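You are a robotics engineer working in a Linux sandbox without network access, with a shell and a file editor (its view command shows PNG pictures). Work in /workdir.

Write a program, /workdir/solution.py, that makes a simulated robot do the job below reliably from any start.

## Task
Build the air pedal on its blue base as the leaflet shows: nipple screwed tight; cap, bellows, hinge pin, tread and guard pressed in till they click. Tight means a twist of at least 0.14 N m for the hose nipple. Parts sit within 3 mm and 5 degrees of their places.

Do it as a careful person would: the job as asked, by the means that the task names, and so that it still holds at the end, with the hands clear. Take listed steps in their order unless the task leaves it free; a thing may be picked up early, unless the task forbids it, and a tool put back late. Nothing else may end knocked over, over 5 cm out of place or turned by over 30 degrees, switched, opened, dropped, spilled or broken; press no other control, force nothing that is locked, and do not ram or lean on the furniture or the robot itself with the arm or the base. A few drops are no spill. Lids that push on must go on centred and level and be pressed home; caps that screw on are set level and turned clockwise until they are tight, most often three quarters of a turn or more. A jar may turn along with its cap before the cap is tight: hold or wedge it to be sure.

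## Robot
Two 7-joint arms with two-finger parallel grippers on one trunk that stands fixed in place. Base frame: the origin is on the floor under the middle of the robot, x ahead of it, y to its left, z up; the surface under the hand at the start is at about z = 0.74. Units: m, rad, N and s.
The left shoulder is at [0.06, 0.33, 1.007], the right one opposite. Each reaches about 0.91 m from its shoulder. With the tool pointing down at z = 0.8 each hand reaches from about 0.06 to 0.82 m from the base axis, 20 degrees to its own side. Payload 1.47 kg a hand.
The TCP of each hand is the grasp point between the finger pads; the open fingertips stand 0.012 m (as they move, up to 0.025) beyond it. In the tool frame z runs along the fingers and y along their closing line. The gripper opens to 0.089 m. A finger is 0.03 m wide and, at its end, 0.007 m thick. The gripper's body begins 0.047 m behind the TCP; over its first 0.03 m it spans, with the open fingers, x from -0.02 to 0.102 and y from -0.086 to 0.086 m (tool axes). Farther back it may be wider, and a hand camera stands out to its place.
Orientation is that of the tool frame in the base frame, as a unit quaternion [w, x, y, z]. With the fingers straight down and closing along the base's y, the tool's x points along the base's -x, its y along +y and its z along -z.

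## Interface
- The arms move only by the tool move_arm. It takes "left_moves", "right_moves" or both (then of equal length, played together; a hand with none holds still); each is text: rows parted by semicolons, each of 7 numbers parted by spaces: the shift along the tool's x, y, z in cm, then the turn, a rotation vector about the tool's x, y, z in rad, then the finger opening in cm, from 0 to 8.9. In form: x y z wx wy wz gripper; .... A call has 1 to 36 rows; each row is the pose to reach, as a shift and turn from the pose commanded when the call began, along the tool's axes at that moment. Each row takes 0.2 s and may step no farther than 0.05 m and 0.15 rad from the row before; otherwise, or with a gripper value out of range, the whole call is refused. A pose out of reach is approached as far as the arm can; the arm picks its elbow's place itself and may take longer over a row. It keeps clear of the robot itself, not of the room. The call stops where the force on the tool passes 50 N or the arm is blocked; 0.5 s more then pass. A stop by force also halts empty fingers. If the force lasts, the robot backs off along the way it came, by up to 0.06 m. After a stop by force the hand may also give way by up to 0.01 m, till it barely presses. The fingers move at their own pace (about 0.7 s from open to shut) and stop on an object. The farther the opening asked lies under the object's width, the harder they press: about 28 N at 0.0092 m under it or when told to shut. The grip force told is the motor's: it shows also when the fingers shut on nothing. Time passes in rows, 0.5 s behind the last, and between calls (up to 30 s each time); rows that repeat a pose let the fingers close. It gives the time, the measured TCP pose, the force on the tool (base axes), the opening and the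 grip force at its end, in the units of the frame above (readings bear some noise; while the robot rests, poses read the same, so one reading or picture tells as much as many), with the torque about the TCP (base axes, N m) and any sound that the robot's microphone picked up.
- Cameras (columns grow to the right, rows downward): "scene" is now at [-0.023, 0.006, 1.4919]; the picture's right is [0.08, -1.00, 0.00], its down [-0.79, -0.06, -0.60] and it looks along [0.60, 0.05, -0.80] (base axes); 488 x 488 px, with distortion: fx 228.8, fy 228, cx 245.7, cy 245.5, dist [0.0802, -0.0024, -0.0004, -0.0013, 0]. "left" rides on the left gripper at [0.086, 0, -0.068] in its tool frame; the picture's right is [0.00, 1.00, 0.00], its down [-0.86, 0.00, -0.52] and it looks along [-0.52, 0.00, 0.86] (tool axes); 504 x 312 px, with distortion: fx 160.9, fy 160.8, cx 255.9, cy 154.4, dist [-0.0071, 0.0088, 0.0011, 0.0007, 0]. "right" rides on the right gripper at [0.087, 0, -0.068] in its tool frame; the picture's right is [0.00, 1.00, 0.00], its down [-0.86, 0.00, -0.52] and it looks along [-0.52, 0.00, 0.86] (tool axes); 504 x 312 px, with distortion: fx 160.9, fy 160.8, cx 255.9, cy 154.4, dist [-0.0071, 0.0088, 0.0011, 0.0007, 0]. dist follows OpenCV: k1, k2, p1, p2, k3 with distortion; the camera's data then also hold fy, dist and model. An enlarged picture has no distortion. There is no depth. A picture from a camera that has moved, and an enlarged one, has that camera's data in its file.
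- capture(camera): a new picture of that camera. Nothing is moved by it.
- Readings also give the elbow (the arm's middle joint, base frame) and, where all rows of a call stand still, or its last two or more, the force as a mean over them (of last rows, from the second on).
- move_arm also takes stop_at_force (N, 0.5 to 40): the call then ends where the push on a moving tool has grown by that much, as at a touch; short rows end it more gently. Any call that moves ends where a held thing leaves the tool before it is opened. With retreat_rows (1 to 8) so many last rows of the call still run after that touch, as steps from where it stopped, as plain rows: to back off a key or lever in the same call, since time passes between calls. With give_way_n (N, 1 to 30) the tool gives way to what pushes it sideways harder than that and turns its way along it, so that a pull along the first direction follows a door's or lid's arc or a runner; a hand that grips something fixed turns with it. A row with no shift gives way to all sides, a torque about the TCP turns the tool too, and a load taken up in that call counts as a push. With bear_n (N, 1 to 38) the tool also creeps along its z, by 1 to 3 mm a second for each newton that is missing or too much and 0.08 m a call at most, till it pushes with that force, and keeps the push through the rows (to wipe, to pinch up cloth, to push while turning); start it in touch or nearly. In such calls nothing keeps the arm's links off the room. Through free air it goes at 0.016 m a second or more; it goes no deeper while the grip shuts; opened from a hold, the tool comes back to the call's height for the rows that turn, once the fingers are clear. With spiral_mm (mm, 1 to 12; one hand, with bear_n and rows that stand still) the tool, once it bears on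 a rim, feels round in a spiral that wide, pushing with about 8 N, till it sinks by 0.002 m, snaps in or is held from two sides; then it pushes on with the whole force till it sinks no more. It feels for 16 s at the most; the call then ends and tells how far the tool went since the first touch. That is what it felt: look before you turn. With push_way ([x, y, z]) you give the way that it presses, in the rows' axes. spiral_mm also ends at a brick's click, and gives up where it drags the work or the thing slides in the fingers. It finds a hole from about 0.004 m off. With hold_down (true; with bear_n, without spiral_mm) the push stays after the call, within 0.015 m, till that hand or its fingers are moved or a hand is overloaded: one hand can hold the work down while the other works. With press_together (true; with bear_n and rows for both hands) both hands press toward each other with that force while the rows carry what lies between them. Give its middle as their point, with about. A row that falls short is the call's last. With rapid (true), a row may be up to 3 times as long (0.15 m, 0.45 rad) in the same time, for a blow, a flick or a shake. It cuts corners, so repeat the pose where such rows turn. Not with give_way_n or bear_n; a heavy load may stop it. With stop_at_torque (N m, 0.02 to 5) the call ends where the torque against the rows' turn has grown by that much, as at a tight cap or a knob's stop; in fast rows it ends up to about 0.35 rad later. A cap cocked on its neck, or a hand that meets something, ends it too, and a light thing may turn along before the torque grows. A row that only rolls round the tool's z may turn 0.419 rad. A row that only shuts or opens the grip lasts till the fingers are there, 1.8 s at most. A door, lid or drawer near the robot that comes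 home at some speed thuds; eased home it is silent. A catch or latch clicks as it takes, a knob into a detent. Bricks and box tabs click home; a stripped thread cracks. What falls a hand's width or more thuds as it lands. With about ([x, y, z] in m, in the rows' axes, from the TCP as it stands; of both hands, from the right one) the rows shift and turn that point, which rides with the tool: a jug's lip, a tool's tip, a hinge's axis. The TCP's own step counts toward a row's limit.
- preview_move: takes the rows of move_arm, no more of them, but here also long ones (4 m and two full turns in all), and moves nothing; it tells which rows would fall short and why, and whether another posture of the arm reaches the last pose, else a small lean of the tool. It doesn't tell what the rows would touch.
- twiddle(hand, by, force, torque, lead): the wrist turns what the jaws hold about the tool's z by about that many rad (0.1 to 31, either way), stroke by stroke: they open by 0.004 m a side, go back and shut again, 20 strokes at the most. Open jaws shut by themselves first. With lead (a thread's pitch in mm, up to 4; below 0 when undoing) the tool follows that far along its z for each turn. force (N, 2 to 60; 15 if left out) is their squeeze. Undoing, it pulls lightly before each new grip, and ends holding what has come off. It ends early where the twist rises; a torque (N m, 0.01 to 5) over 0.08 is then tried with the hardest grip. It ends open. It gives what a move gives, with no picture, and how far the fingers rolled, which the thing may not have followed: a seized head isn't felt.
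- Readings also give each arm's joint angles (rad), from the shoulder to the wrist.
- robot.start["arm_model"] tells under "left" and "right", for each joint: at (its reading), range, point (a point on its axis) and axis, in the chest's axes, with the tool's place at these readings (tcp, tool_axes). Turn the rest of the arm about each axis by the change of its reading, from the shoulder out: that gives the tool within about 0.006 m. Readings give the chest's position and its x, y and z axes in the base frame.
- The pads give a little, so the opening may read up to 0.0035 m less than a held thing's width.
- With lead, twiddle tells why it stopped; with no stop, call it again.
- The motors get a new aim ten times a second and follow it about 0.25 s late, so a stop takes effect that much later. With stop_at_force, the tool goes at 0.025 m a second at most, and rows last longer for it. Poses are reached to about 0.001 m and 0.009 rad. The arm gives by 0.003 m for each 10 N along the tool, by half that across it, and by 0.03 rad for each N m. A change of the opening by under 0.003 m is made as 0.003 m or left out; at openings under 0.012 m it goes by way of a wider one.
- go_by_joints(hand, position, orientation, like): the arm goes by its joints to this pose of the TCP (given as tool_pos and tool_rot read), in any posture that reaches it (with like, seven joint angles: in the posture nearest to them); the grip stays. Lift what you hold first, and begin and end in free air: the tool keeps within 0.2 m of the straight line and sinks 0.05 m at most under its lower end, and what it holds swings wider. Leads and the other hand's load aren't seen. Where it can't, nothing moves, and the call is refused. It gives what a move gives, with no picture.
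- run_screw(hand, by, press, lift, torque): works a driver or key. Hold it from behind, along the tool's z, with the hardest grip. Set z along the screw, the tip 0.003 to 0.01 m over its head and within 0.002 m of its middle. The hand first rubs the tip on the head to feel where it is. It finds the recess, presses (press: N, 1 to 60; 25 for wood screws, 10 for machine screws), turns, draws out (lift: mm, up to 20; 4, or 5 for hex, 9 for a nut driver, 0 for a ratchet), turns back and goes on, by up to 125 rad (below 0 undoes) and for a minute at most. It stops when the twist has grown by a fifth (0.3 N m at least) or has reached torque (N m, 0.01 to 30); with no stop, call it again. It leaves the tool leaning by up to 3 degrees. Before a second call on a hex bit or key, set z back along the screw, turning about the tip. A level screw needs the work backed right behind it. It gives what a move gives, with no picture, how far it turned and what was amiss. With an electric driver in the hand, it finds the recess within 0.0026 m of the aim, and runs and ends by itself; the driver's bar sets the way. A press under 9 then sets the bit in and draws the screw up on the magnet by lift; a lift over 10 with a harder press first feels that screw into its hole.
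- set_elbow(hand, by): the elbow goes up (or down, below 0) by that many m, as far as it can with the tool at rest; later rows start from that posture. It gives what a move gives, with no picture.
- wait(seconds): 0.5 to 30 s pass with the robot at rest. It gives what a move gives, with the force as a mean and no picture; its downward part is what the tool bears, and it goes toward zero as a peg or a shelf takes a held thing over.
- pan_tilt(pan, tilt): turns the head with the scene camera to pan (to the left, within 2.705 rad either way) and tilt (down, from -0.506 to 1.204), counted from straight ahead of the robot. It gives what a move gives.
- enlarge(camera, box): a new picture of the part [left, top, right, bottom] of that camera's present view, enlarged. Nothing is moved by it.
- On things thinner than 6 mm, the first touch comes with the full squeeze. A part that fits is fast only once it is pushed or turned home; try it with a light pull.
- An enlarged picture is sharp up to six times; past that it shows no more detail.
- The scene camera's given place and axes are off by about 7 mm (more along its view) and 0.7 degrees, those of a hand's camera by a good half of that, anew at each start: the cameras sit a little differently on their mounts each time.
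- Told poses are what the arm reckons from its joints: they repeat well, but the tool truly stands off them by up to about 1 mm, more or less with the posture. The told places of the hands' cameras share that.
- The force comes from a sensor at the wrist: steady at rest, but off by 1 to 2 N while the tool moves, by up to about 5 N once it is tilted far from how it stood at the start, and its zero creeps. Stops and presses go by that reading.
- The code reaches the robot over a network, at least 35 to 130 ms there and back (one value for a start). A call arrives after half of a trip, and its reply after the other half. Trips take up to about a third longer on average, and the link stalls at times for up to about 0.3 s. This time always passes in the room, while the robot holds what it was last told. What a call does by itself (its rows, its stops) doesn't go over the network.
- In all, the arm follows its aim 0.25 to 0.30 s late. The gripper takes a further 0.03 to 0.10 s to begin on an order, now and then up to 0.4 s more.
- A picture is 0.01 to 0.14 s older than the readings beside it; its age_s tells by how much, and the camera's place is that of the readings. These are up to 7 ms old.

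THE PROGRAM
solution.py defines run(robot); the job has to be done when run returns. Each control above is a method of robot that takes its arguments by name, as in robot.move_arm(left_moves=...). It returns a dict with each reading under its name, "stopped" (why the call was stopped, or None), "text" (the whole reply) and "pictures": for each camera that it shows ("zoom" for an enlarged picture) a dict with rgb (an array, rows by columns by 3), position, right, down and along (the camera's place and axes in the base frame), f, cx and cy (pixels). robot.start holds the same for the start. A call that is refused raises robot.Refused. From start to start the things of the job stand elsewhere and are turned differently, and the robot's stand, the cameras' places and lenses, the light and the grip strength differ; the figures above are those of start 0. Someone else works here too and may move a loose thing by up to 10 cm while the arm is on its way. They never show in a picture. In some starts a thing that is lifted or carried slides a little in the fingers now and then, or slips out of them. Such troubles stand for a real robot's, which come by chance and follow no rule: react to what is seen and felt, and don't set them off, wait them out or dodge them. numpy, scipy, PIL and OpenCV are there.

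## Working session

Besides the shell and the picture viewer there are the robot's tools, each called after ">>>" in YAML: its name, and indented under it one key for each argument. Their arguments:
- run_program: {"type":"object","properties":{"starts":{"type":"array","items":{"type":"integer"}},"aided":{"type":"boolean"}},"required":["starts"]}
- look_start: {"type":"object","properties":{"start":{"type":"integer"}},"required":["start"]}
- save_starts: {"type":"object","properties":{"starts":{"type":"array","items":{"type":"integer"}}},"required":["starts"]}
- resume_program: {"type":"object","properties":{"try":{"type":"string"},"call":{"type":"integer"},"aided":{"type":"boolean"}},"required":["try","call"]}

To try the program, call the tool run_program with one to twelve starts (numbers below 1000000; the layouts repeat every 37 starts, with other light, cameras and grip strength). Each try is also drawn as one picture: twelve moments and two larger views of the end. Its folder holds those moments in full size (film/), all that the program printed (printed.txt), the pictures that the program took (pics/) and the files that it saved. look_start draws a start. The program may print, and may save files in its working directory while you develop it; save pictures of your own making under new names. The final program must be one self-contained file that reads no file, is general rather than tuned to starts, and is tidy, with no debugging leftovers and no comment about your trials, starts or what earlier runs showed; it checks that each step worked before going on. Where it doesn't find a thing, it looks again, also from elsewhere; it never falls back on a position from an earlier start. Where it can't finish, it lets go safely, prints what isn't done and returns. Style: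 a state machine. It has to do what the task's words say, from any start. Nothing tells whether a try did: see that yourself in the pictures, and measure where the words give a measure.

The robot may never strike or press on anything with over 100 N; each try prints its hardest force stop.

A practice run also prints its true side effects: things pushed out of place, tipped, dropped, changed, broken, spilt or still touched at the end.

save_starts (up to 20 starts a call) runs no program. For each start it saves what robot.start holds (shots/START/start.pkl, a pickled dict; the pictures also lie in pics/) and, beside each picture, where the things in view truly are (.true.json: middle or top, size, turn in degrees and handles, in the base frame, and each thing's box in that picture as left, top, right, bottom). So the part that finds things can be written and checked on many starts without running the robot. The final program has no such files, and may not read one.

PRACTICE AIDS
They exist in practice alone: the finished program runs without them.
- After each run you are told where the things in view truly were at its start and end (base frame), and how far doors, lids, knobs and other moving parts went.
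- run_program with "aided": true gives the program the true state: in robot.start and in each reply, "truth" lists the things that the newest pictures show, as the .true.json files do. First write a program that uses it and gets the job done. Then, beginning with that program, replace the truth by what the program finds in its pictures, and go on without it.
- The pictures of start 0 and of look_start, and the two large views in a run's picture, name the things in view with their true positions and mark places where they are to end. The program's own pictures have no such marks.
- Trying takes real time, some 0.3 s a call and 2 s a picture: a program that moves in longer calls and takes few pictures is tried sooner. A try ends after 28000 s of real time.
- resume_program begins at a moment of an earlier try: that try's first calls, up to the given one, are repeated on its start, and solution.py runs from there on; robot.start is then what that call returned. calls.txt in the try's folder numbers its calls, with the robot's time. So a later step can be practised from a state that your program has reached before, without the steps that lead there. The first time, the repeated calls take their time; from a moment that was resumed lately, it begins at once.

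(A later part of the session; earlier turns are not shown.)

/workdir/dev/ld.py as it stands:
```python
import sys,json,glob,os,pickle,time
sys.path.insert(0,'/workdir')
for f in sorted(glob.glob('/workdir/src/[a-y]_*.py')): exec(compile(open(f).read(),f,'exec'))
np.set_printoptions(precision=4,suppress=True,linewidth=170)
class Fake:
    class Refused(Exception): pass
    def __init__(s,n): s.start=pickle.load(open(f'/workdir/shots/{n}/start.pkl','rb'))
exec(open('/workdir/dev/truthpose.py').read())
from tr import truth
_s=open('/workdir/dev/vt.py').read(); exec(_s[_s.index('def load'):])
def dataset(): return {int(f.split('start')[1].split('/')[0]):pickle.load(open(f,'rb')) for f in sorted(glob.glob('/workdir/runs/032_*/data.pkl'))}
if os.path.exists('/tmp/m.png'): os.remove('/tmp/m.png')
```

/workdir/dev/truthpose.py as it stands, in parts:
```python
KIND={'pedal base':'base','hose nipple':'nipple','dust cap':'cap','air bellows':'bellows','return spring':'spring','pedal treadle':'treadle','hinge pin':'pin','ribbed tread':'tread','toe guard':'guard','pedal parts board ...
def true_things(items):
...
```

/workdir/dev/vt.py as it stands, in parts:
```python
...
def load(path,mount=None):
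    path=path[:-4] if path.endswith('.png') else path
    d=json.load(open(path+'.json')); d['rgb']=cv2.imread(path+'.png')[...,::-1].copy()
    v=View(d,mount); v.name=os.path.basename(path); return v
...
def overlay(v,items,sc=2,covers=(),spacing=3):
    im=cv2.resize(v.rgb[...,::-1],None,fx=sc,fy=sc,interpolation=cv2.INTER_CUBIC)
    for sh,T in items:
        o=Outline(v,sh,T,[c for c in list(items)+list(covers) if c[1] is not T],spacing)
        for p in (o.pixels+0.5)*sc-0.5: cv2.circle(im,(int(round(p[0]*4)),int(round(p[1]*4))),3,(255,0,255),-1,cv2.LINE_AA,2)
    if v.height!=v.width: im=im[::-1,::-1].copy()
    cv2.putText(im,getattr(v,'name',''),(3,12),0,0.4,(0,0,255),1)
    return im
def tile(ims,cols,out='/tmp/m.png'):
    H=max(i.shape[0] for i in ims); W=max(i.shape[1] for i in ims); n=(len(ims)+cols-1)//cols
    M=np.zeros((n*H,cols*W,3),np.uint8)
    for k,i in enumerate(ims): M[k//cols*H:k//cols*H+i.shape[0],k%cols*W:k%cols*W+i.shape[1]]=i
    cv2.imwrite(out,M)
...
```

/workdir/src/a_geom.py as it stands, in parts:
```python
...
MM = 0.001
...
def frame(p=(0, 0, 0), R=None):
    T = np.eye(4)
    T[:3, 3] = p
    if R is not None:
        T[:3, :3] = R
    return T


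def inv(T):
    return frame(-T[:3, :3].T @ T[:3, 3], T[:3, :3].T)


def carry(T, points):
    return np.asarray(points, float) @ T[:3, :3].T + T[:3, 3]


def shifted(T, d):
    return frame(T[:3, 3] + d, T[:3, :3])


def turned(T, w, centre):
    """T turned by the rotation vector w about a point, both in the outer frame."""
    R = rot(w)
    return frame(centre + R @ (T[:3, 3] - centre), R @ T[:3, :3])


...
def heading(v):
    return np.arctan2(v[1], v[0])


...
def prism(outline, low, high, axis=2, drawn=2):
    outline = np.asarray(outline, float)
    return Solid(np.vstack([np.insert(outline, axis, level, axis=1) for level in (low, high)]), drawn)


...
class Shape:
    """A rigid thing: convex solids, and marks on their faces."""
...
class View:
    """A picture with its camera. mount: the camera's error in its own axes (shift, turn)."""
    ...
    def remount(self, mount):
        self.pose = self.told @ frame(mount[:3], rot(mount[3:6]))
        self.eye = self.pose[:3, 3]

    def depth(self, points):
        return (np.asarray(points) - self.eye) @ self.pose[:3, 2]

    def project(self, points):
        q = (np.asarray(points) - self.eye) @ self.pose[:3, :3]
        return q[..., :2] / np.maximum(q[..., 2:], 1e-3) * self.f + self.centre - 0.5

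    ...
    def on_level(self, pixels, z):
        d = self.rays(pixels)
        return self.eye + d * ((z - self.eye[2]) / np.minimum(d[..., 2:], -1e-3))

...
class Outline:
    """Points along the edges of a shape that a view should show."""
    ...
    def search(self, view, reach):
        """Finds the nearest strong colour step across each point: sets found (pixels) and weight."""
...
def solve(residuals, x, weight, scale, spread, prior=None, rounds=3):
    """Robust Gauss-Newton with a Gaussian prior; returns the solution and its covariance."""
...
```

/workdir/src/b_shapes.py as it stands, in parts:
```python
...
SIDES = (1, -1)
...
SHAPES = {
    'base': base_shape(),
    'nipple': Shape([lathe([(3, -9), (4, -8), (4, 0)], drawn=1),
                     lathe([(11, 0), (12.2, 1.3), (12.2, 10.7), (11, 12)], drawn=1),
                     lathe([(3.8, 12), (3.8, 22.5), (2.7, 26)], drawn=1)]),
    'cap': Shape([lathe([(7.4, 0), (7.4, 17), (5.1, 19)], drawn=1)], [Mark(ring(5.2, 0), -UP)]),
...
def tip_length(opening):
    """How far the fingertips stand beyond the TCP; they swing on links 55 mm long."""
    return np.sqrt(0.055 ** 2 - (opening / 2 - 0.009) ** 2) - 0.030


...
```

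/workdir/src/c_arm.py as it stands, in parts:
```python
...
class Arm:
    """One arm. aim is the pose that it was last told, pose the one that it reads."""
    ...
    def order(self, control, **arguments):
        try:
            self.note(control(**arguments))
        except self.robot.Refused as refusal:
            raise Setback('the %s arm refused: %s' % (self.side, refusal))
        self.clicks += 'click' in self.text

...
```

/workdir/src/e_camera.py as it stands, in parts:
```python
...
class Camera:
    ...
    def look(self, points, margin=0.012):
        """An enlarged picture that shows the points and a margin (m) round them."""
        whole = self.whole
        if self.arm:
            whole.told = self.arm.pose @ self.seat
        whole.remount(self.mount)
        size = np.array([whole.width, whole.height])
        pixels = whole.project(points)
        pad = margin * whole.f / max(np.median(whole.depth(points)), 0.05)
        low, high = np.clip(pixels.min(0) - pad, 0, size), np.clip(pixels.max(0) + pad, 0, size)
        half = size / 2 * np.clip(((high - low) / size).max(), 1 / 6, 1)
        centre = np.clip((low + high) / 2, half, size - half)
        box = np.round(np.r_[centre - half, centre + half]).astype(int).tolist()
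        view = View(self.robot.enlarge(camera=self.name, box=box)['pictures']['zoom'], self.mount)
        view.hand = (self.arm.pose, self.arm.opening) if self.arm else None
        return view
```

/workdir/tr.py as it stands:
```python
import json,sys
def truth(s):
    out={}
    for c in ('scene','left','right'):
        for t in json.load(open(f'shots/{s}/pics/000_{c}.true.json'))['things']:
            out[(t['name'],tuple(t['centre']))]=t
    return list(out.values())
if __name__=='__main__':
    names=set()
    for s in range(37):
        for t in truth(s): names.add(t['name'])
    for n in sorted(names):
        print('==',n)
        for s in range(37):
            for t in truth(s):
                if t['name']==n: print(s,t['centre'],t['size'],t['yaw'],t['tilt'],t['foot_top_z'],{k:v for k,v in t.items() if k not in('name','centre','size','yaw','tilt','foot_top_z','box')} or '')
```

View /tmp/m.png

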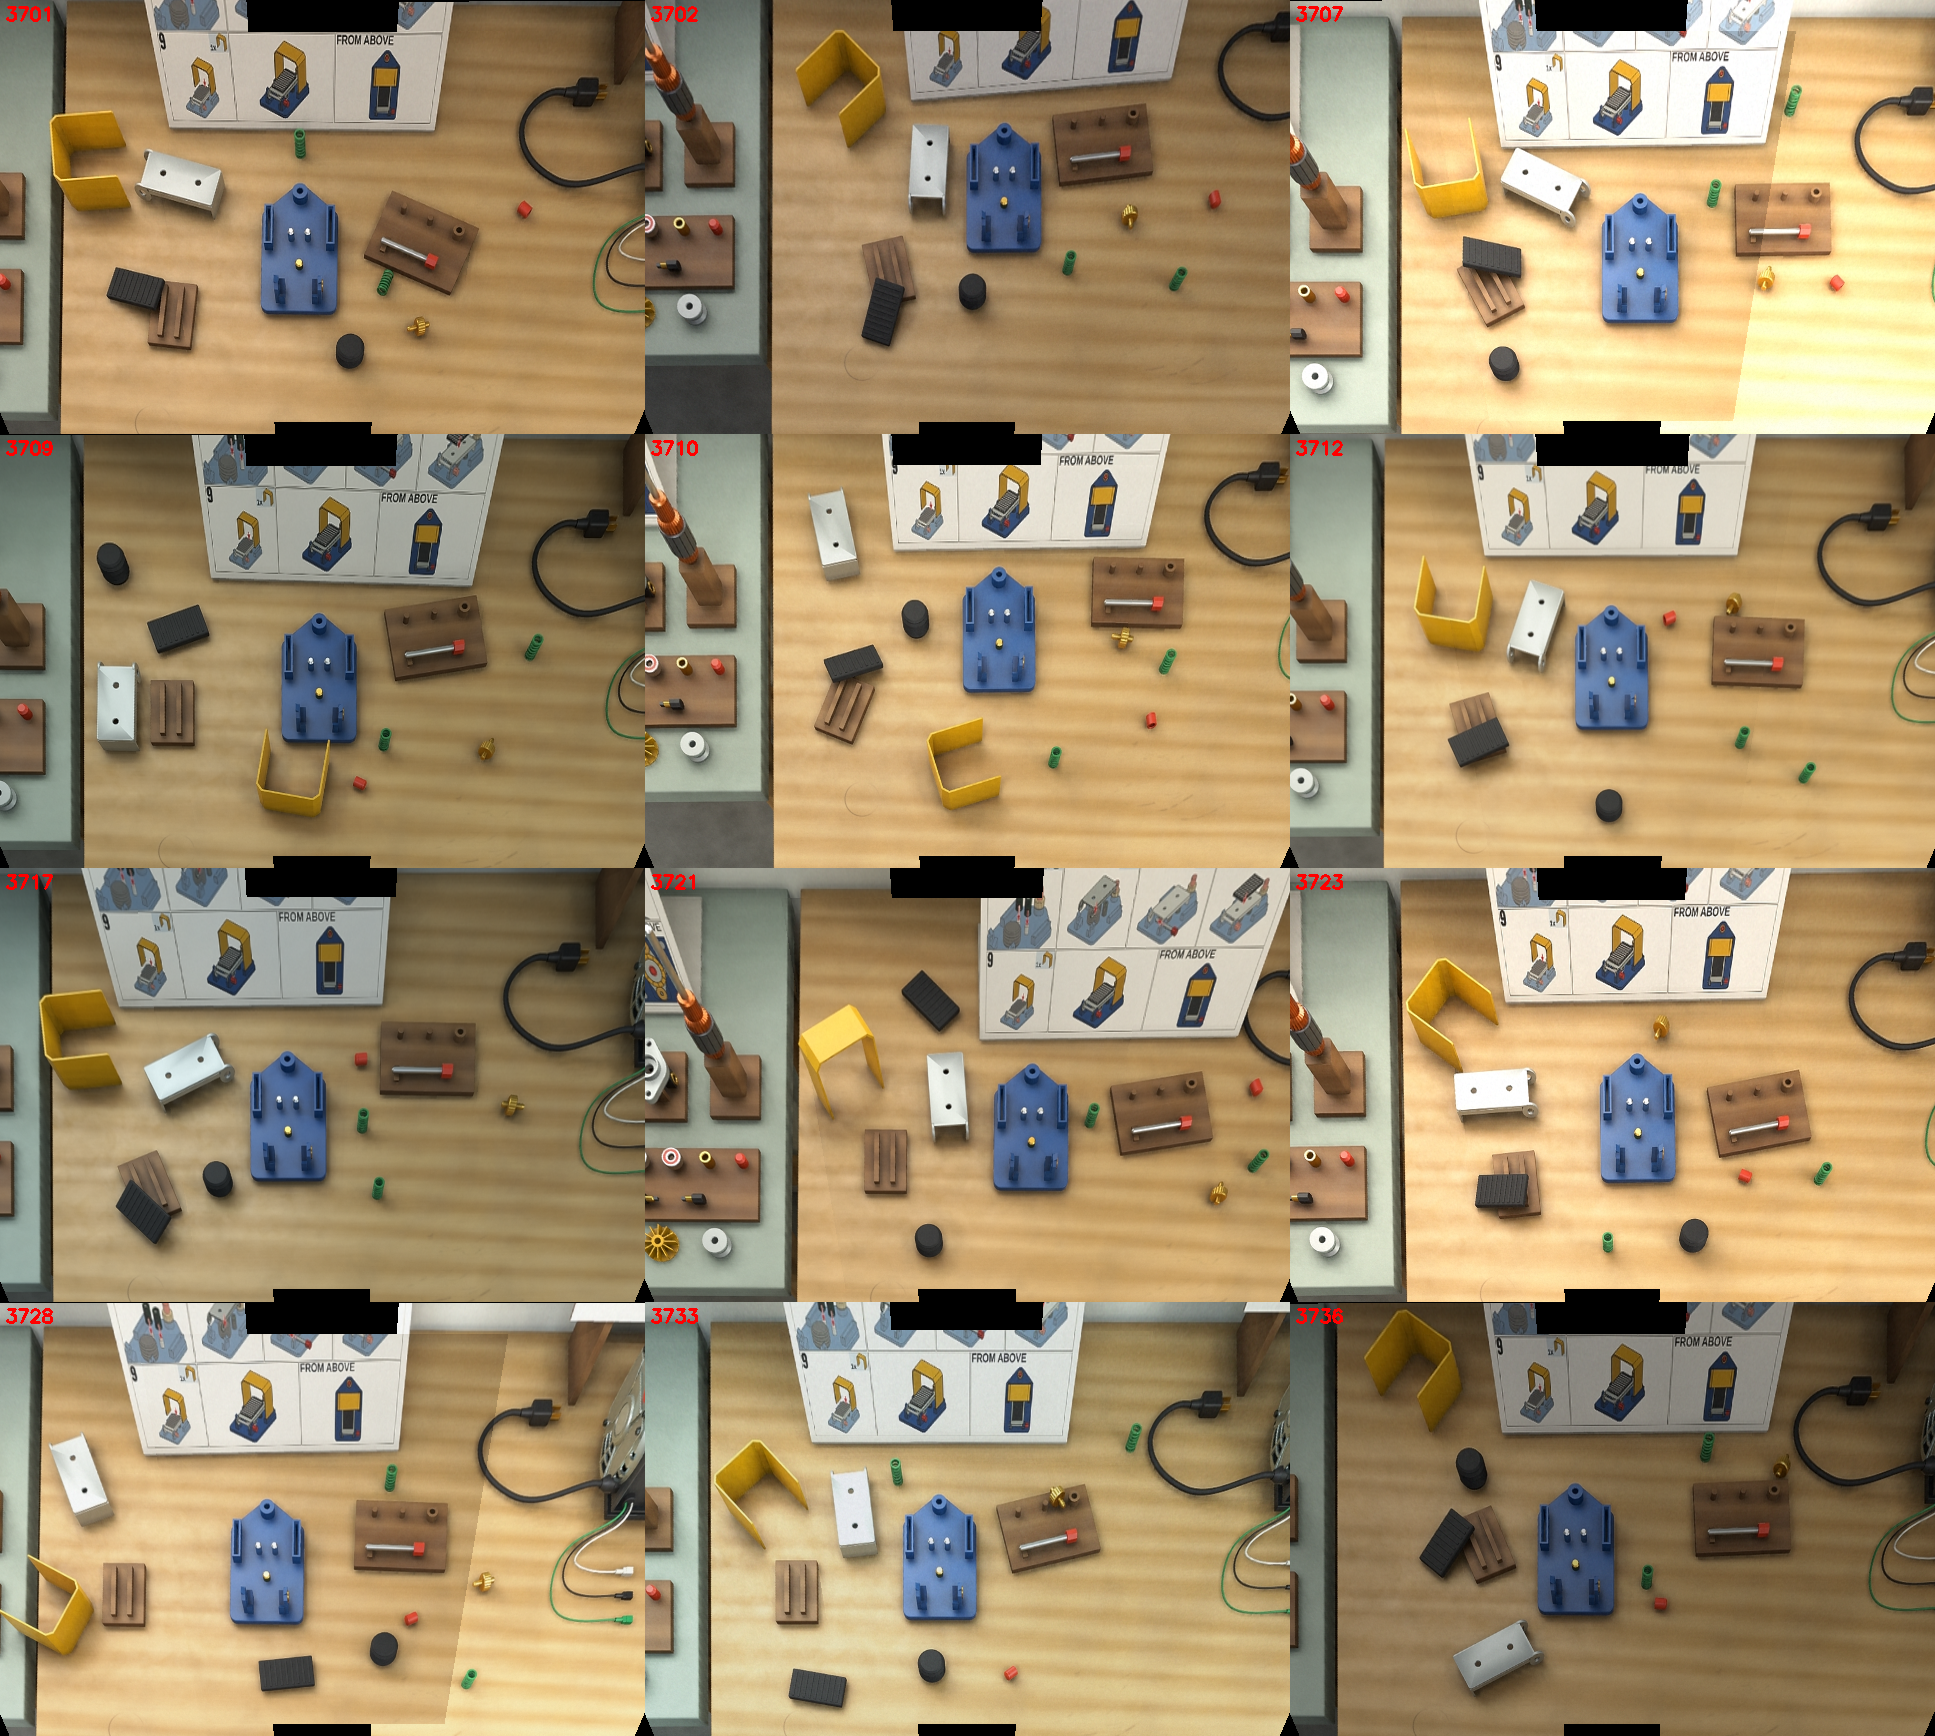

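```bash
cd /workdir; cat > /tmp/a.py <<'E'
exec(open('/workdir/dev/ld.py').read())
D=dataset()
ims=[]
for s,d in D.items():
    row=[]
    for tag in ('nipple','cap','bellows','spring','treadle','pin','tread','guard'):
        l=[l for l in d['log'] if l['tag']==tag]
        row.append(cv2.resize(l[0]['data']['rgb'][::-1,::-1,::-1],None,fx=0.48,fy=0.48,interpolation=cv2.INTER_AREA) if l else np.zeros((10,10,3),np.uint8))
    ims+=row
tile(ims,8)
E
python3 /tmp/a.py
```

```text
(no output)
```

View /tmp/m.png

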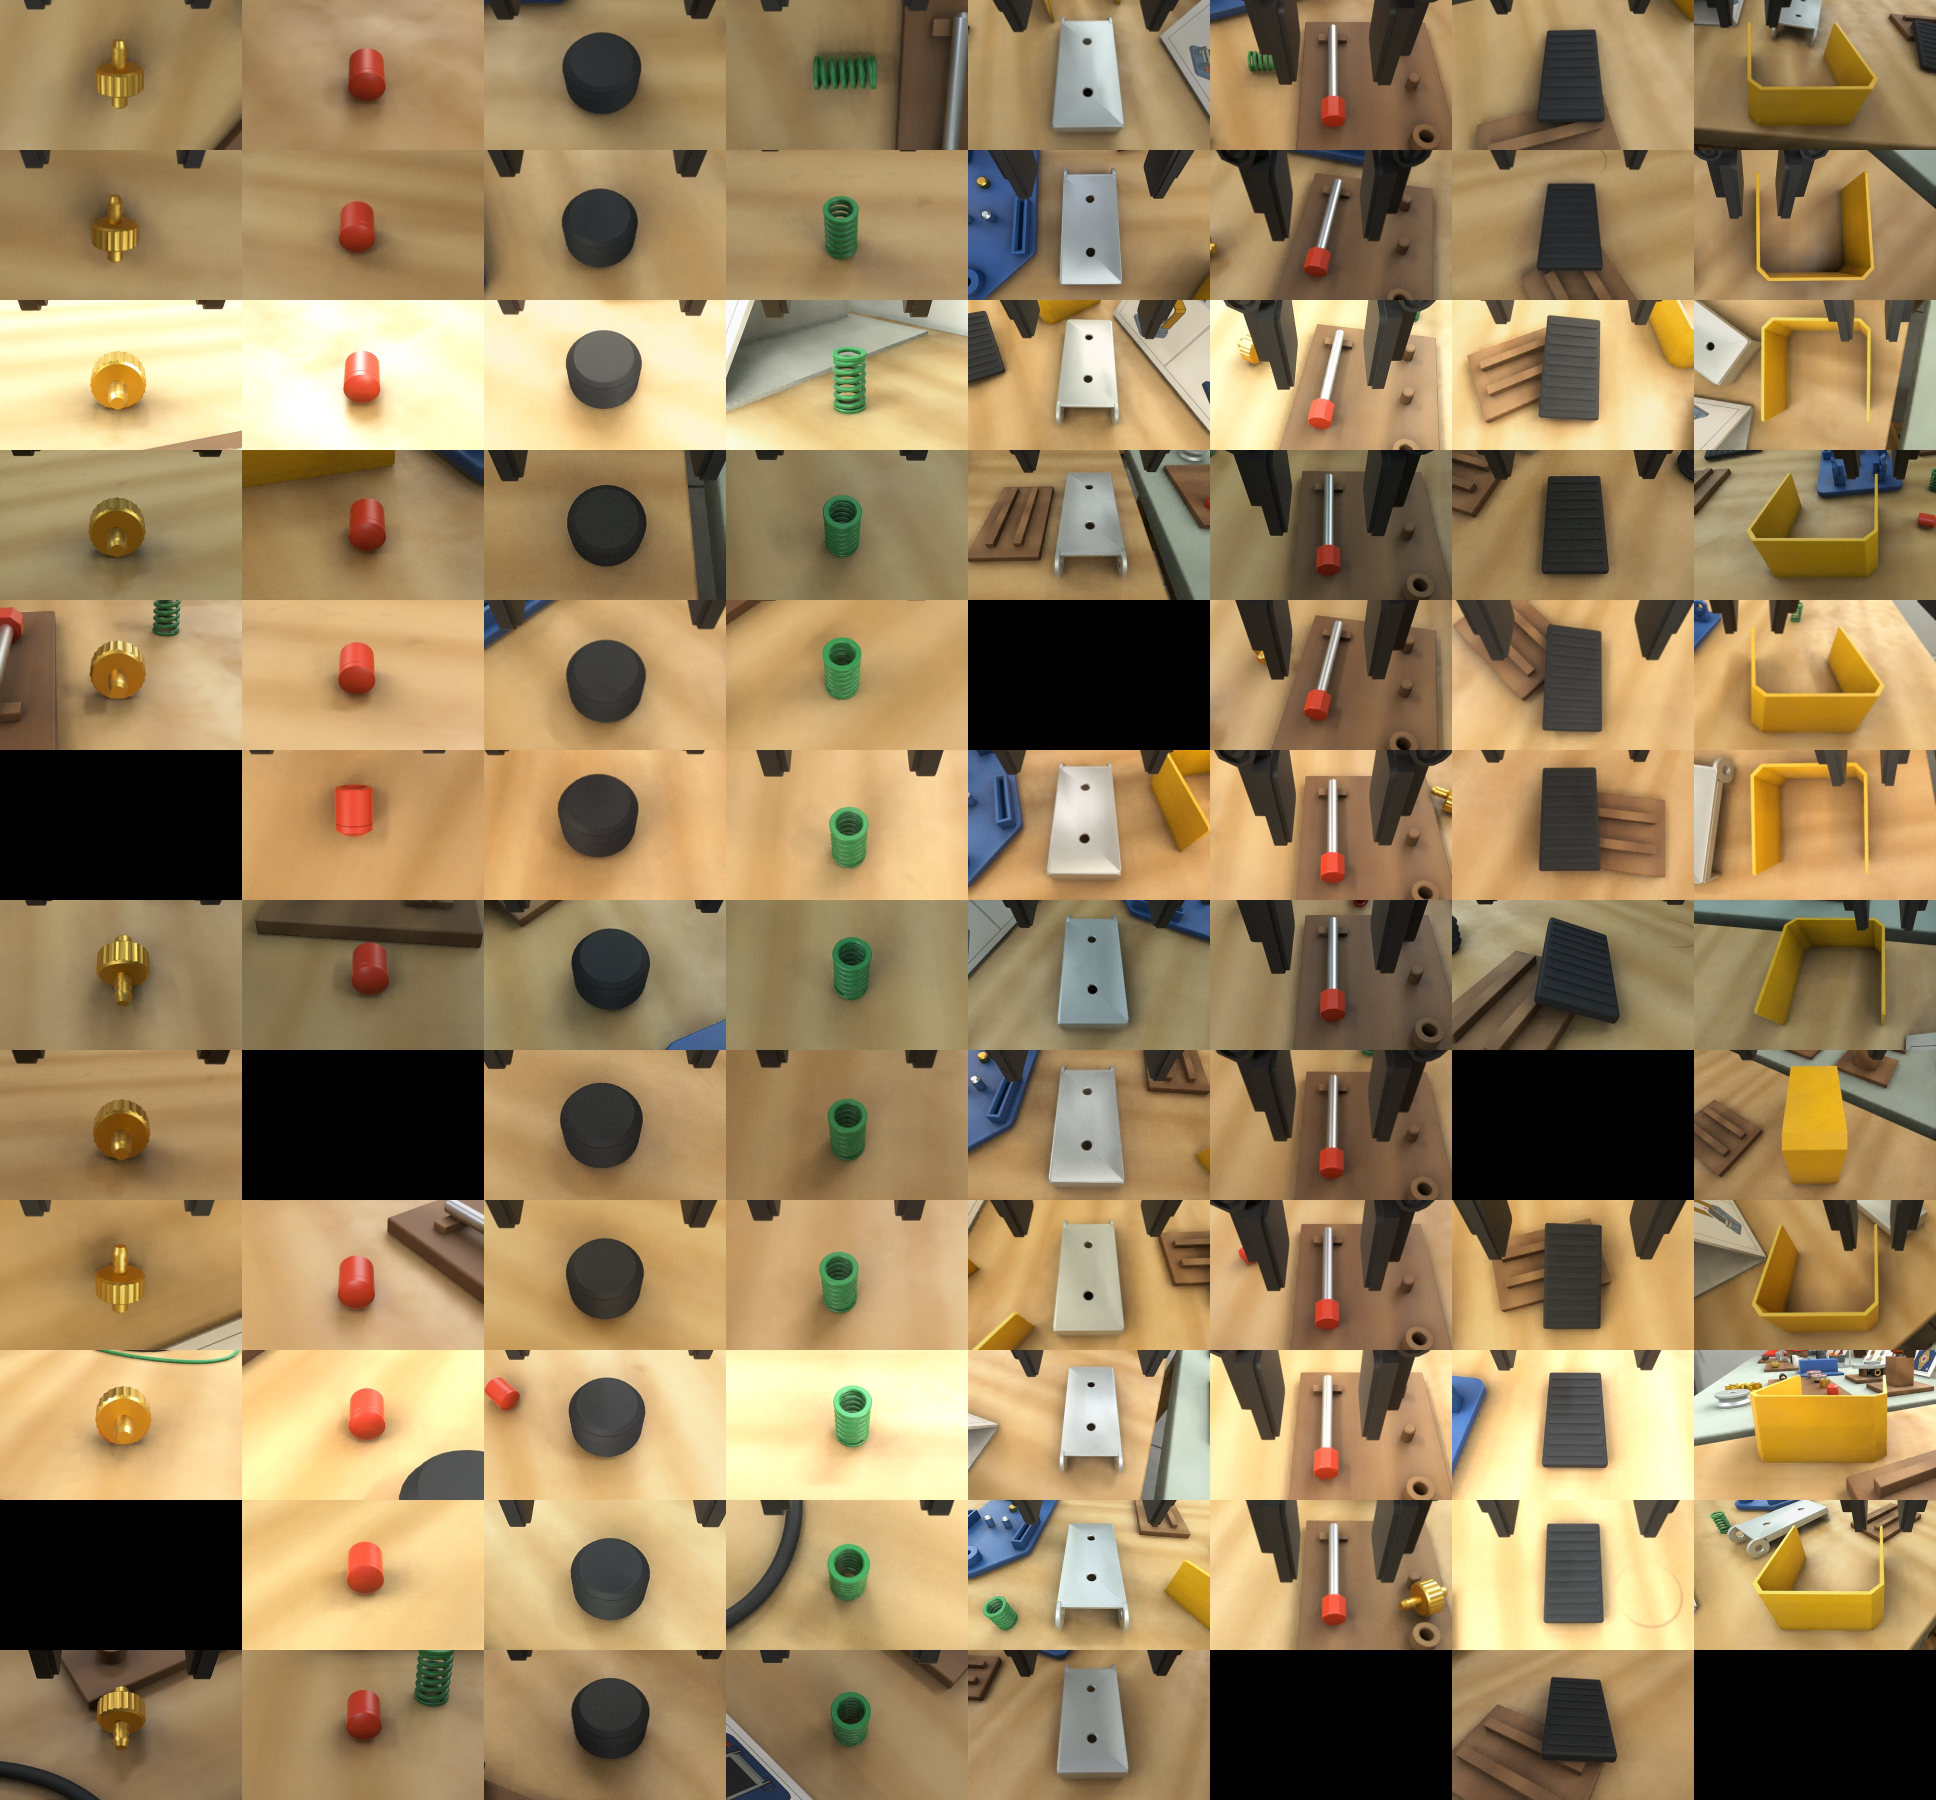

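```bash
cd /workdir; python3 - <<'E'
import re
p='src/c_arm.py'; s=open(p).read(); s=s.replace("self.clicks += 'click' in self.text","self.clicks += 'snap' in self.text or 'click' in self.text"); open(p,'w').write(s)
E
cat > src/f_sight.py <<'E'


# ----------------------------------------------------------------------------
# Finding things in pictures
# ----------------------------------------------------------------------------

# Each paint against the table's wood: log of red/green, of blue/green and of brightness; then their spreads.
PAINTS = {
    'wood': ((0, 0, -0.1), (0.08, 0.15, 0.35)),
    'brown': ((0.16, 0.1, -0.55), (0.08, 0.15, 0.35)),
    'blue': ((-0.7, 1.0, -0.8), (0.25, 0.25, 0.7)),
    'red': ((1.0, 0.3, -0.6), (0.35, 0.25, 0.6)),
    'green': ((-1.0, -0.1, -0.8), (0.4, 0.3, 0.7)),
    'yellow': ((0.08, -1.05, -0.3), (0.13, 0.4, 0.6)),
    'pale': ((-0.23, 0.46, 0.15), (0.1, 0.15, 0.45)),
    'black': ((-0.2, 0.42, -1.4), (0.13, 0.2, 0.45)),
}
PAINT_OF = {'base': 'blue', 'nipple': 'yellow', 'cap': 'red', 'bellows': 'black', 'spring': 'green', 'pin': 'red',
            'treadle': 'pale', 'tread': 'black', 'guard': 'yellow', 'board': 'brown', 'rest': 'brown',
            'leaflet': 'pale'}


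@functools.lru_cache(8)
def paint_maps(view):
    """For each paint, how likely each pixel is to show it."""
    r, g, b = np.log(view.smooth + 4).transpose(2, 0, 1)
    tint = np.stack([r - g, b - g, np.log(view.smooth.mean(2) + 4)], -1)
    woody = (np.abs(tint[..., 0] - 0.16) < 0.2) & (np.abs(tint[..., 1] + 0.42) < 0.27)
    woody &= tint[..., 2] >= np.median(tint[woody][:, 2] if woody.any() else 0)
    tint -= np.median(tint[woody], 0) if woody.mean() > 0.01 else (0.2, -0.42, 5.0)
    odds = {}
    for name, (mean, spread) in PAINTS.items():
        miss = np.sum(((tint - np.float32(mean)) / np.float32(spread)) ** 2, -1)
        odds[name] = (1 + miss / 6) ** -5
    total = sum(odds.values())
    return {name: chance / total for name, chance in odds.items()}


def silhouette(view, solids, pose, size=None, scale=1.0, corner=(0, 0)):
    """The pixels that solids cover, in a picture that is shrunk by scale and begins at corner."""
    mask = np.zeros(size or (view.height, view.width), np.uint8)
    for solid in solids:
        pixels = (view.project(carry(pose, solid.corners)) + 0.5) * scale - 0.5 - corner
        cv2.fillConvexPoly(mask, cv2.convexHull(np.int32(np.clip(pixels, -9e3, 9e3) * 16)), 1, shift=4)
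    return mask


def painted(kind):
    return SHAPES[kind].solids[:1] if kind == 'pin' else SHAPES[kind].solids


@functools.lru_cache(16)
def fingers(opening):
    half, tip = opening / 2 / MM - 0.3, tip_length(opening) / MM + 0.7
    outline = np.array([(half, tip), (half + 9, tip), (half + 16, tip - 18), (half + 22, tip - 60), (half, tip - 60)])
    return Shape([prism(outline * [s, 1], -16, 16, axis=0) for s in SIDES])


def covers_in(view, others):
    """What may hide a thing in a view: the other things, and the fingers beside a hand's camera."""
    covers = [(t.shape, t.pose) for t in others]
    return covers + [(fingers(round(view.hand[1], 3)), view.hand[0])] if view.hand else covers


def paint_of(view, kind, known=()):
    """Where a view shows the paint of a kind, other than on things that are known."""
    paint = paint_maps(view)[PAINT_OF[kind]].copy()
    for shape, pose in covers_in(view, known):
        paint[cv2.dilate(silhouette(view, shape.solids, pose), np.ones((3, 3))) > 0] = 0
    return paint


class Search:
    """A view made ready for sliding the outline of one kind of thing across it."""

    def __init__(self, view, kind, place, known=()):
        self.view, self.kind, self.shape = view, kind, SHAPES[kind]
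        self.pixel = view.depth(place) / view.f
        self.scale = min(1.0, 26 * self.pixel / self.shape.radius)
        shrunk = functools.partial(cv2.resize, dsize=None, fx=self.scale, fy=self.scale, interpolation=cv2.INTER_AREA)
        tone = shrunk(np.log(view.smooth + 30))
        gx, gy = (cv2.Sobel(tone, cv2.CV_32F, dx, 1 - dx) / 8 for dx in (1, 0))
        xx, xy, yy = (np.sum(a * b, 2) for a, b in ((gx, gx), (gx, gy), (gy, gy)))
        lines = cv2.GaussianBlur(np.dstack([xx - yy, 2 * xy]) / (xx + yy + 0.003)[..., None], (0, 0), 0.7)
        self.paint = shrunk(paint_of(view, kind, known))
        self.field = np.dstack([lines, self.paint])

    def spots(self, level, count):
        """Places on a level at which most of the paint gathers."""
        size = self.shape.radius * self.scale / self.pixel
        gathered = cv2.GaussianBlur(self.paint, (0, 0), 0.55 * size)
        peaks = np.argwhere((gathered == cv2.dilate(gathered, np.ones((int(size) | 1,) * 2))) & (gathered > 0.06))
        peaks = peaks[np.argsort(-gathered[tuple(peaks.T)])]
        return self.view.on_level((peaks[:, ::-1] + 0.5) / self.scale - 0.5, level)[:count]

    def slide(self, pose, reach):
        """The best score of a pose when it is slid up to reach along the table, and where."""
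        view, steps = self.view, int(reach * self.scale / self.pixel) + 1
        outline = Outline(view, self.shape, pose, covers_in(view, ()), 1 / self.scale)
        if len(outline.pixels) < 12:
            return -1.0, pose
        pixels = np.round((outline.pixels + 0.5) * self.scale - 0.5).astype(int)
        corner = pixels.min(0) - 4
        size = tuple(pixels.max(0)[::-1] + 5 - corner[::-1])
        template = np.zeros(size + (3,), np.float32)
        nx, ny = outline.normals.T
        np.add.at(template, tuple((pixels - corner).T[::-1]), np.c_[nx * nx - ny * ny, 2 * nx * ny, 0 * nx] / len(nx))
        inner = silhouette(view, painted(self.kind), pose, size, self.scale, corner)
        rim = cv2.dilate(inner, np.ones((7, 7))) - inner
        template[..., 2] = 0.7 * (inner / max(1, inner.sum()) - rim / max(1, rim.sum()))
        start = np.float32([[1, 0, steps - corner[0]], [0, 1, steps - corner[1]]])
        window = cv2.warpAffine(self.field, start, (size[1] + 2 * steps, size[0] + 2 * steps), flags=cv2.INTER_NEAREST)
        _, score, _, best = cv2.minMaxLoc(cv2.matchTemplate(window, template, cv2.TM_CCORR))
        middle = carry(pose, self.shape.middle)
        target = view.on_level(view.project(middle) + (np.array(best) - steps) / self.scale, middle[2])
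        return score, shifted(pose, target - middle)


def moved(pose, x, centre, axes):
    """A pose turned about a centre and shifted; x holds the shift and the turn in the given axes."""
    return shifted(turned(pose, axes @ x[3:6], centre), axes @ x[:3])


def misses(view, outline, pose):
    return np.sum((view.project(carry(pose, outline.points)) - outline.found) * outline.normals, 1)


Fit = collections.namedtuple('Fit', 'score pose')


def refine(views, kind, pose, spread, others=(), reach=0.004, axes=np.eye(3)):
    """Moves a pose, by about spread, till its edges meet those in the views. The score tells how many do."""
    shape, x = SHAPES[kind], np.zeros(6)
    centre = carry(pose, shape.middle)
    near = [t for t in others if np.linalg.norm(t.middle - centre) < t.shape.radius + shape.radius + 0.06]
    for share in (1, 0.6, 0.35, 0.2, 0.1):
        outlines = []
        for view in views:
            pixel = view.depth(centre) / view.f
            spacing = np.clip(shape.radius / pixel / 20, 1.5, 4)
            outlines.append(Outline(view, shape, moved(pose, x, centre, axes), covers_in(view, near), spacing))
            outlines[-1].search(view, max(2.0, share * reach / pixel))
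        weight = np.concatenate([o.weight for o in outlines])
        if len(weight) < 15:
            return Fit(0.0, pose)

        def residuals(x):
            return np.concatenate([misses(v, o, moved(pose, x, centre, axes)) for v, o in zip(views, outlines)])
        x = solve(residuals, x, weight / 4, max(1.0, 0.4 * share * reach / pixel), spread)[0]
    close = max(1.0, 0.0003 / pixel)
    return Fit(np.mean(weight / (1 + (residuals(x) / close) ** 2)), moved(pose, x, centre, axes))


def calibrate(views, base, loose, sure=False):
    """The error of a camera's mount, and the base's true pose, from views of the base."""
    shape, x = SHAPES['base'], np.zeros(12)
    firm = 1e-6 if sure else 1
    spread = np.r_[[loose[0]] * 3, [loose[1]] * 3, 0.02 * firm, 0.02 * firm, 1e-6, 1e-6, 1e-6, 0.05 * firm]
    guesses = []
    for view in views:
        view.remount(np.zeros(6))
        start = Search(view, 'base', base[:3, 3]).slide(base, 0.045)[1]
        guesses.append(refine([view], 'base', start, (0.01, 0.01, 0.005, 0.01, 0.01, 0.05), reach=0.005).pose)
    for reach in (2, 3, 2, 2):
        outlines = [Outline(view, shape, guess, covers_in(view, ()), 3) for view, guess in zip(views, guesses)]
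        for view, outline in zip(views, outlines):
            outline.search(view, reach)

        def residuals(x):
            for view in views:
                view.remount(x[:6])
            pose = moved(base, x[6:], base[:3, 3], np.eye(3))
            return np.concatenate([misses(view, outline, pose) for view, outline in zip(views, outlines)])
        weight = np.concatenate([outline.weight for outline in outlines])
        for scale in (30, 4, 1):
            x = solve(residuals, x, weight / 4 * scale ** 2, scale, spread)[0]
        score = np.mean(weight / (1 + residuals(x) ** 2))
        guesses = [moved(base, x[6:], base[:3, 3], np.eye(3))] * len(views)
    return x[:6], Fit(score, guesses[0])
E
cat >> dev/ld.py <<'E'
def mkview(l,mount=None):
    v=View(l['data'],mount); v.name=l['tag']
    if l['cam']!='scene':
        r=l['reply']; c=l['cam']; w,x,y,z=r[c+'_tool_rot']
        v.hand=(frame(r[c+'_tool_pos'],Rotation.from_quat([x,y,z,w]).as_matrix()),r[c+'_opening'])
    return v
def tbase(d):
    items=d['items']+[t for l in d['log'] for t in (l['truth'] or [])]
    b=[t for t in true_things(items) if t.kind=='base']; return b[0].pose
E
cat > /tmp/a.py <<'E'
exec(open('/workdir/dev/ld.py').read())
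D=dataset(); M={}
for s,d in D.items():
    B=tbase(d); o=''; t0=time.time(); rng=np.random.default_rng(s)
    g=shifted(turned(B,[0,0,0.02],B[:3,3]),[0.012,-0.012,0]); M[s]={}
    for cam in ('left','right'):
        vs=[mkview(l) for l in d['log'] if l['tag']=='calib' and l['cam']==cam]
        m,f=calibrate(vs,g,(0.004,0.008)); M[s][cam]=m
        o+=' | %s %.2f d%s yaw %.2f m %s %s'%(cam[0],f.score,((f.pose-B)[:2,3]*1000).round(1),np.degrees(heading(f.pose[:3,0])),(m[:3]*1000).round(1),np.degrees(m[3:]).round(2))
    v=mkview(d['log'][1]); m,f2=calibrate([v],f.pose,(0.008,0.012),True); M[s]['scene']=m
    print(s,'%.1fs'%(time.time()-t0),o,'| s %.2f'%f2.score,(m[:3]*1000).round(1),np.degrees(m[3:]).round(2))
pickle.dump(M,open('/workdir/dev/mounts.pkl','wb'))
E
python3 /tmp/a.py
```

```text
Traceback (most recent call last):
  File "/tmp/a.py", line 7, in <module>
    vs=[mkview(l) for l in d['log'] if l['tag']=='calib' and l['cam']==cam]
        ~~~~~~^^^
  File "<string>", line 16, in mkview
KeyError: 'left_tool_rot'
```

```bash
cd /workdir; cat > /tmp/b.py <<'E'
exec(open('/workdir/dev/ld.py').read())
D=dataset(); d=D[3701]; l=d['log'][3]; print(l['reply'], {k:v for k,v in l['data'].items() if k!='rgb'})
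r=Fake(1); print({k:v for k,v in r.start['pictures']['left'].items() if k!='rgb'}); a=Arm(r,'left'); print(inv(a.pose)@View(r.start['pictures']['left']).told)
a=Arm(r,'right'); print(inv(a.pose)@View(r.start['pictures']['right']).told)
r=Fake(2);a=Arm(r,'right'); print(inv(a.pose)@View(r.start['pictures']['right']).told)
E
python3 /tmp/b.py
```

```text
{} {'position': array([0.5431, 0.0315, 0.978 ]), 'right': array([-0.3399,  0.9405,  0.0054]), 'down': array([0.8064, 0.2884, 0.5163]), 'along': array([ 0.484 ,  0.1799, -0.8564]), 'f': 293.3, 'cx': 234.1, 'cy': 282.2, 'age_s': 0.089}
{'position': array([0.3119, 0.2341, 1.1177]), 'right': array([-0.0005,  1.    ,  0.0019]), 'down': array([ 0.8561, -0.0005,  0.5168]), 'along': array([ 0.5168,  0.0019, -0.8561]), 'f': 160.9, 'cx': 255.9, 'cy': 154.4, 'fy': 160.8, 'dist': array([-0.0071,  0.0088,  0.0011,  0.0007,  0.    ]), 'model': 'radial', 'age_s': 0.108}
[[ 0.0005 -0.8551 -0.5185  0.087 ]
 [ 1.     -0.0005  0.0019 -0.0001]
 [-0.0019 -0.5185  0.8551 -0.0679]
 [ 0.      0.      0.      1.    ]]
[[ 0.0007 -0.8554 -0.5179  0.0874]
 [ 1.     -0.0002  0.0017  0.0007]
 [-0.0016 -0.5179  0.8554 -0.0676]
 [ 0.      0.      0.      1.    ]]
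[[ 0.0007 -0.8556 -0.5177  0.0862]
 [ 1.      0.001  -0.0003  0.0006]
 [ 0.0008 -0.5177  0.8556 -0.068 ]
 [ 0.      0.      0.      1.    ]]
```

```bash
cd /workdir; python3 - <<'E'
p='src/e_camera.py'; s=open(p).read()
s=s.replace("view.hand = (self.arm.pose, self.arm.opening) if self.arm else None","view.hand = (view.told @ inv(self.seat), self.arm.opening) if self.arm else None"); open(p,'w').write(s)
p='dev/ld.py'; s=open(p).read(); i=s.index("        r=l['reply']"); j=s.index("    return v\ndef tbase")
s=s[:i]+"""        seat=np.array([[0,-0.8555,-0.5178,0.0868],[1,0,0,0.0003],[0,-0.5178,0.8555,-0.068],[0,0,0,1]])
        w={'nipple':24.4,'cap':14.8,'bellows':44,'spring':16.6,'pin':16,'treadle':58,'tread':48,'guard':3}.get(l['tag'],71)
        v.hand=(v.told@inv(seat),w*MM+0.018)
"""+s[j:]; open(p,'w').write(s)
E
python3 /tmp/a.py
```

```text
3701 2.6s  | l 0.73 d[0.2 0.5] yaw 0.20 m [-0.4  0.4  0. ] [0.18 0.09 0.05] | r 0.76 d[ 0.5 -0.1] yaw -0.19 m [2.2 1.2 1.2] [-0.05 -0.16 -0.16] | s 0.80 [-3.5 -2.7 13.2] [-0.23 -0.59 -0.44]
3702 1.9s  | l 0.78 d[-0.7  0.2] yaw 0.32 m [1.6 3.8 1.1] [0.34 0.03 0.04] | r 0.71 d[ 0.2 -0.3] yaw 0.17 m [-1.9  2.3 -6. ] [-0.01 -0.32 -0.12] | s 0.75 [ 2.4  3.4 -4.5] [ 0.23 -0.56  0.21]
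3707 1.9s  | l 0.79 d[-0.3 -1.4] yaw -0.45 m [-1.1 -2.5 -7.1] [ 0.09 -0.15 -0.12] | r 0.81 d[-0.1 -1.8] yaw 0.13 m [-0.4  1.8 -4.5] [-0.13  0.31  0.16] | s 0.81 [ 4.2 -0.6 20.5] [ 0.51  0.28 -0.11]
3709 2.1s  | l 0.75 d[1.  0.3] yaw 0.15 m [0.8 0.8 1.1] [-0.18  0.27  0.11] | r 0.76 d[1.1 0.4] yaw 0.14 m [-0.3  1.7  0.4] [-0.14 -0.42 -0.31] | s 0.81 [ 1.2  3.8 -3.7] [-0.15  0.24 -0.44]
3710 2.1s  | l 0.47 d[-0.3  0.5] yaw 0.38 m [0.9 6.8 3.7] [-0.   -0.03 -0.17] | r 0.77 d[-0.2  1. ] yaw 0.17 m [-0.8 -1.5 -2.7] [0.38 0.14 0.06] | s 0.71 [ -2.2   0.3 -21. ] [ 0.52 -0.    0.15]
3712 1.7s  | l 0.75 d[ 0.5 -0.1] yaw 0.28 m [-3.7 -4.2  3.8] [0.06 0.09 0.07] | r 0.77 d[-0.5 -0.3] yaw -0.08 m [ 1.1  5.8 -0.1] [ 0.03 -0.03  0.17] | s 0.66 [-1.9 -6.4 -8.5] [0.68 0.25 0.21]
3717 1.8s  | l 0.77 d[ 0.3 -0.4] yaw -0.11 m [ 2.4 -1.5 -0.8] [ 0.1   0.04 -0.03] | r 0.78 d[ 0.4 -1.2] yaw -0.15 m [ 0.3 -2.7  8. ] [-0.25  0.36  0.18] | s 0.76 [0.5 0.4 4.6] [-0.1   0.36  0.17]
3721 1.9s  | l 0.75 d[1.9 0.6] yaw 0.18 m [-2.3  1.6  8.2] [0.53 0.34 0.01] | r 0.70 d[ 0.7 -0.4] yaw -0.35 m [-0.1  4.2  1. ] [0.3  0.09 0.05] | s 0.78 [-1.5 -5.8 -0.8] [ 0.38 -0.03  0.01]
3723 2.0s  | l 0.77 d[-0.1  0.2] yaw 0.13 m [-1.4  3.2 -0.6] [-0.03  0.12  0.08] | r 0.76 d[-0.6 -0.4] yaw 0.20 m [-2.8  3.1 -1.7] [ 0.06 -0.06 -0.01] | s 0.81 [ 2.9 -1.5 -1.6] [-0.08  0.49  0.37]
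3728 1.7s  | l 0.82 d[0.5 1. ] yaw -0.24 m [ 0.9 -3.2 -3.4] [0.13 0.17 0.02] | r 0.77 d[0.4 0.1] yaw -0.22 m [-2.8  2.1  2.6] [-0.17 -0.32 -0.08] | s 0.54 [-8.8 -4.6 16.9] [ 0.52 -0.25 -0.07]
3733 1.6s  | l 0.81 d[1.4 0.1] yaw 0.09 m [2.9 2.1 1.5] [-0.11  0.14  0.01] | r 0.75 d[ 2.  -0.6] yaw 0.36 m [ 3.5 -0.2 -0. ] [ 0.08 -0.34 -0.28] | s 0.77 [ -2.6  -3.6 -13.8] [ 0.3  -0.04 -0.16]
3736 2.3s  | l 0.74 d[-0.4  0.2] yaw 0.48 m [ 3.4 -4.3 -0.9] [-0.33  0.14  0.04] | r 0.79 d[-1.3  0.3] yaw -0.02 m [ 1.4 -1.5 -9.4] [ 0.46  0.02 -0.02] | s 0.78 [ 3.3 -0.8 12.3] [-0.31  0.28 -0.32]
```

```bash
cd /workdir; cat > /tmp/b.py <<'E'
exec(open('/workdir/dev/ld.py').read())
D=dataset(); M=pickle.load(open('dev/mounts.pkl','rb'))
for t in D[3733]['items']:
    if t['name'] in KIND: print(t['name'],t['centre'],t['size'],t['yaw'],t['tilt'],t['foot_top_z'])
ims=[]
for s,idx in ((3710,(3,4,5)),(3733,(6,7,8))):
    d=D[s]; B=tbase(d)
    cam=d['log'][idx[0]]['cam']; vs=[mkview(d['log'][i]) for i in idx]
    g=shifted(turned(B,[0,0,0.02],B[:3,3]),[0.012,-0.012,0])
    m,f=calibrate(vs,g,(0.004,0.008))
    for v in vs: ims.append(overlay(v,[(SHAPES['base'],f.pose)],2,spacing=4))
tile([ims[i] for i in (0,3,1,4,2,5)],2)
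E
python3 /tmp/b.py
```

```text
return spring [0.784, -0.266, 0.755] [0.017, 0.017, 0.03] -158.0 0 [0.74, 0.77]
return spring [0.728, 0.119, 0.755] [0.017, 0.017, 0.03] -149.0 0 [0.74, 0.77]
pedal treadle [0.667, 0.189, 0.753] [0.058, 0.128, 0.026] 97.0 0 [0.74, 0.766]
hose nipple [0.681, -0.142, 0.761] [0.024, 0.024, 0.035] 151.0 90 [0.749, 0.773]
dust cap [0.404, -0.065, 0.747] [0.015, 0.015, 0.019] -54.0 90 [0.74, 0.755]
air bellows [0.413, 0.063, 0.755] [0.044, 0.044, 0.029] 22.0 0 [0.74, 0.769]
hinge pin [0.613, -0.125, 0.757] [0.016, 0.016, 0.094] -87.0 90 [0.749, 0.765]
ribbed tread [0.381, 0.251, 0.746] [0.048, 0.088, 0.013] 170.0 0 [0.74, 0.753]
toe guard [0.682, 0.335, 0.765] [0.099, 0.05, 0.095] 133.0 90 [0.74, 0.79]
tread rest [0.54, 0.285, 0.748] [0.068, 0.1, 0.016] -90.0 0 [0.74, 0.756]
pedal base [0.594, 0.05, 0.763] [0.12, 0.198, 0.047] -90.0 0 [0.74, 0.787]
pedal parts board [0.645, -0.129, 0.75] [0.15, 0.11, 0.021] -76.0 0 [0.74, 0.761]
return spring [0.784, -0.266, 0.755] [0.017, 0.017, 0.03] -158.0 0 [0.74, 0.77]
return spring [0.728, 0.119, 0.755] [0.017, 0.017, 0.03] -149.0 0 [0.74, 0.77]
pedal treadle [0.667, 0.189, 0.753] [0.058, 0.128, 0.026] 97.0 0 [0.74, 0.766]
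hose nipple [0.681, -0.142, 0.761] [0.024, 0.024, 0.035] 151.0 90 [0.749, 0.773]
dust cap [0.404, -0.065, 0.747] [0.015, 0.015, 0.019] -54.0 90 [0.74, 0.755]
air bellows [0.413, 0.063, 0.755] [0.044, 0.044, 0.029] 22.0 0 [0.74, 0.769]
hinge pin [0.613, -0.125, 0.757] [0.016, 0.016, 0.094] -87.0 90 [0.749, 0.765]
ribbed tread [0.381, 0.251, 0.746] [0.048, 0.088, 0.013] 170.0 0 [0.74, 0.753]
toe guard [0.682, 0.335, 0.765] [0.099, 0.05, 0.095] 133.0 90 [0.74, 0.79]
```

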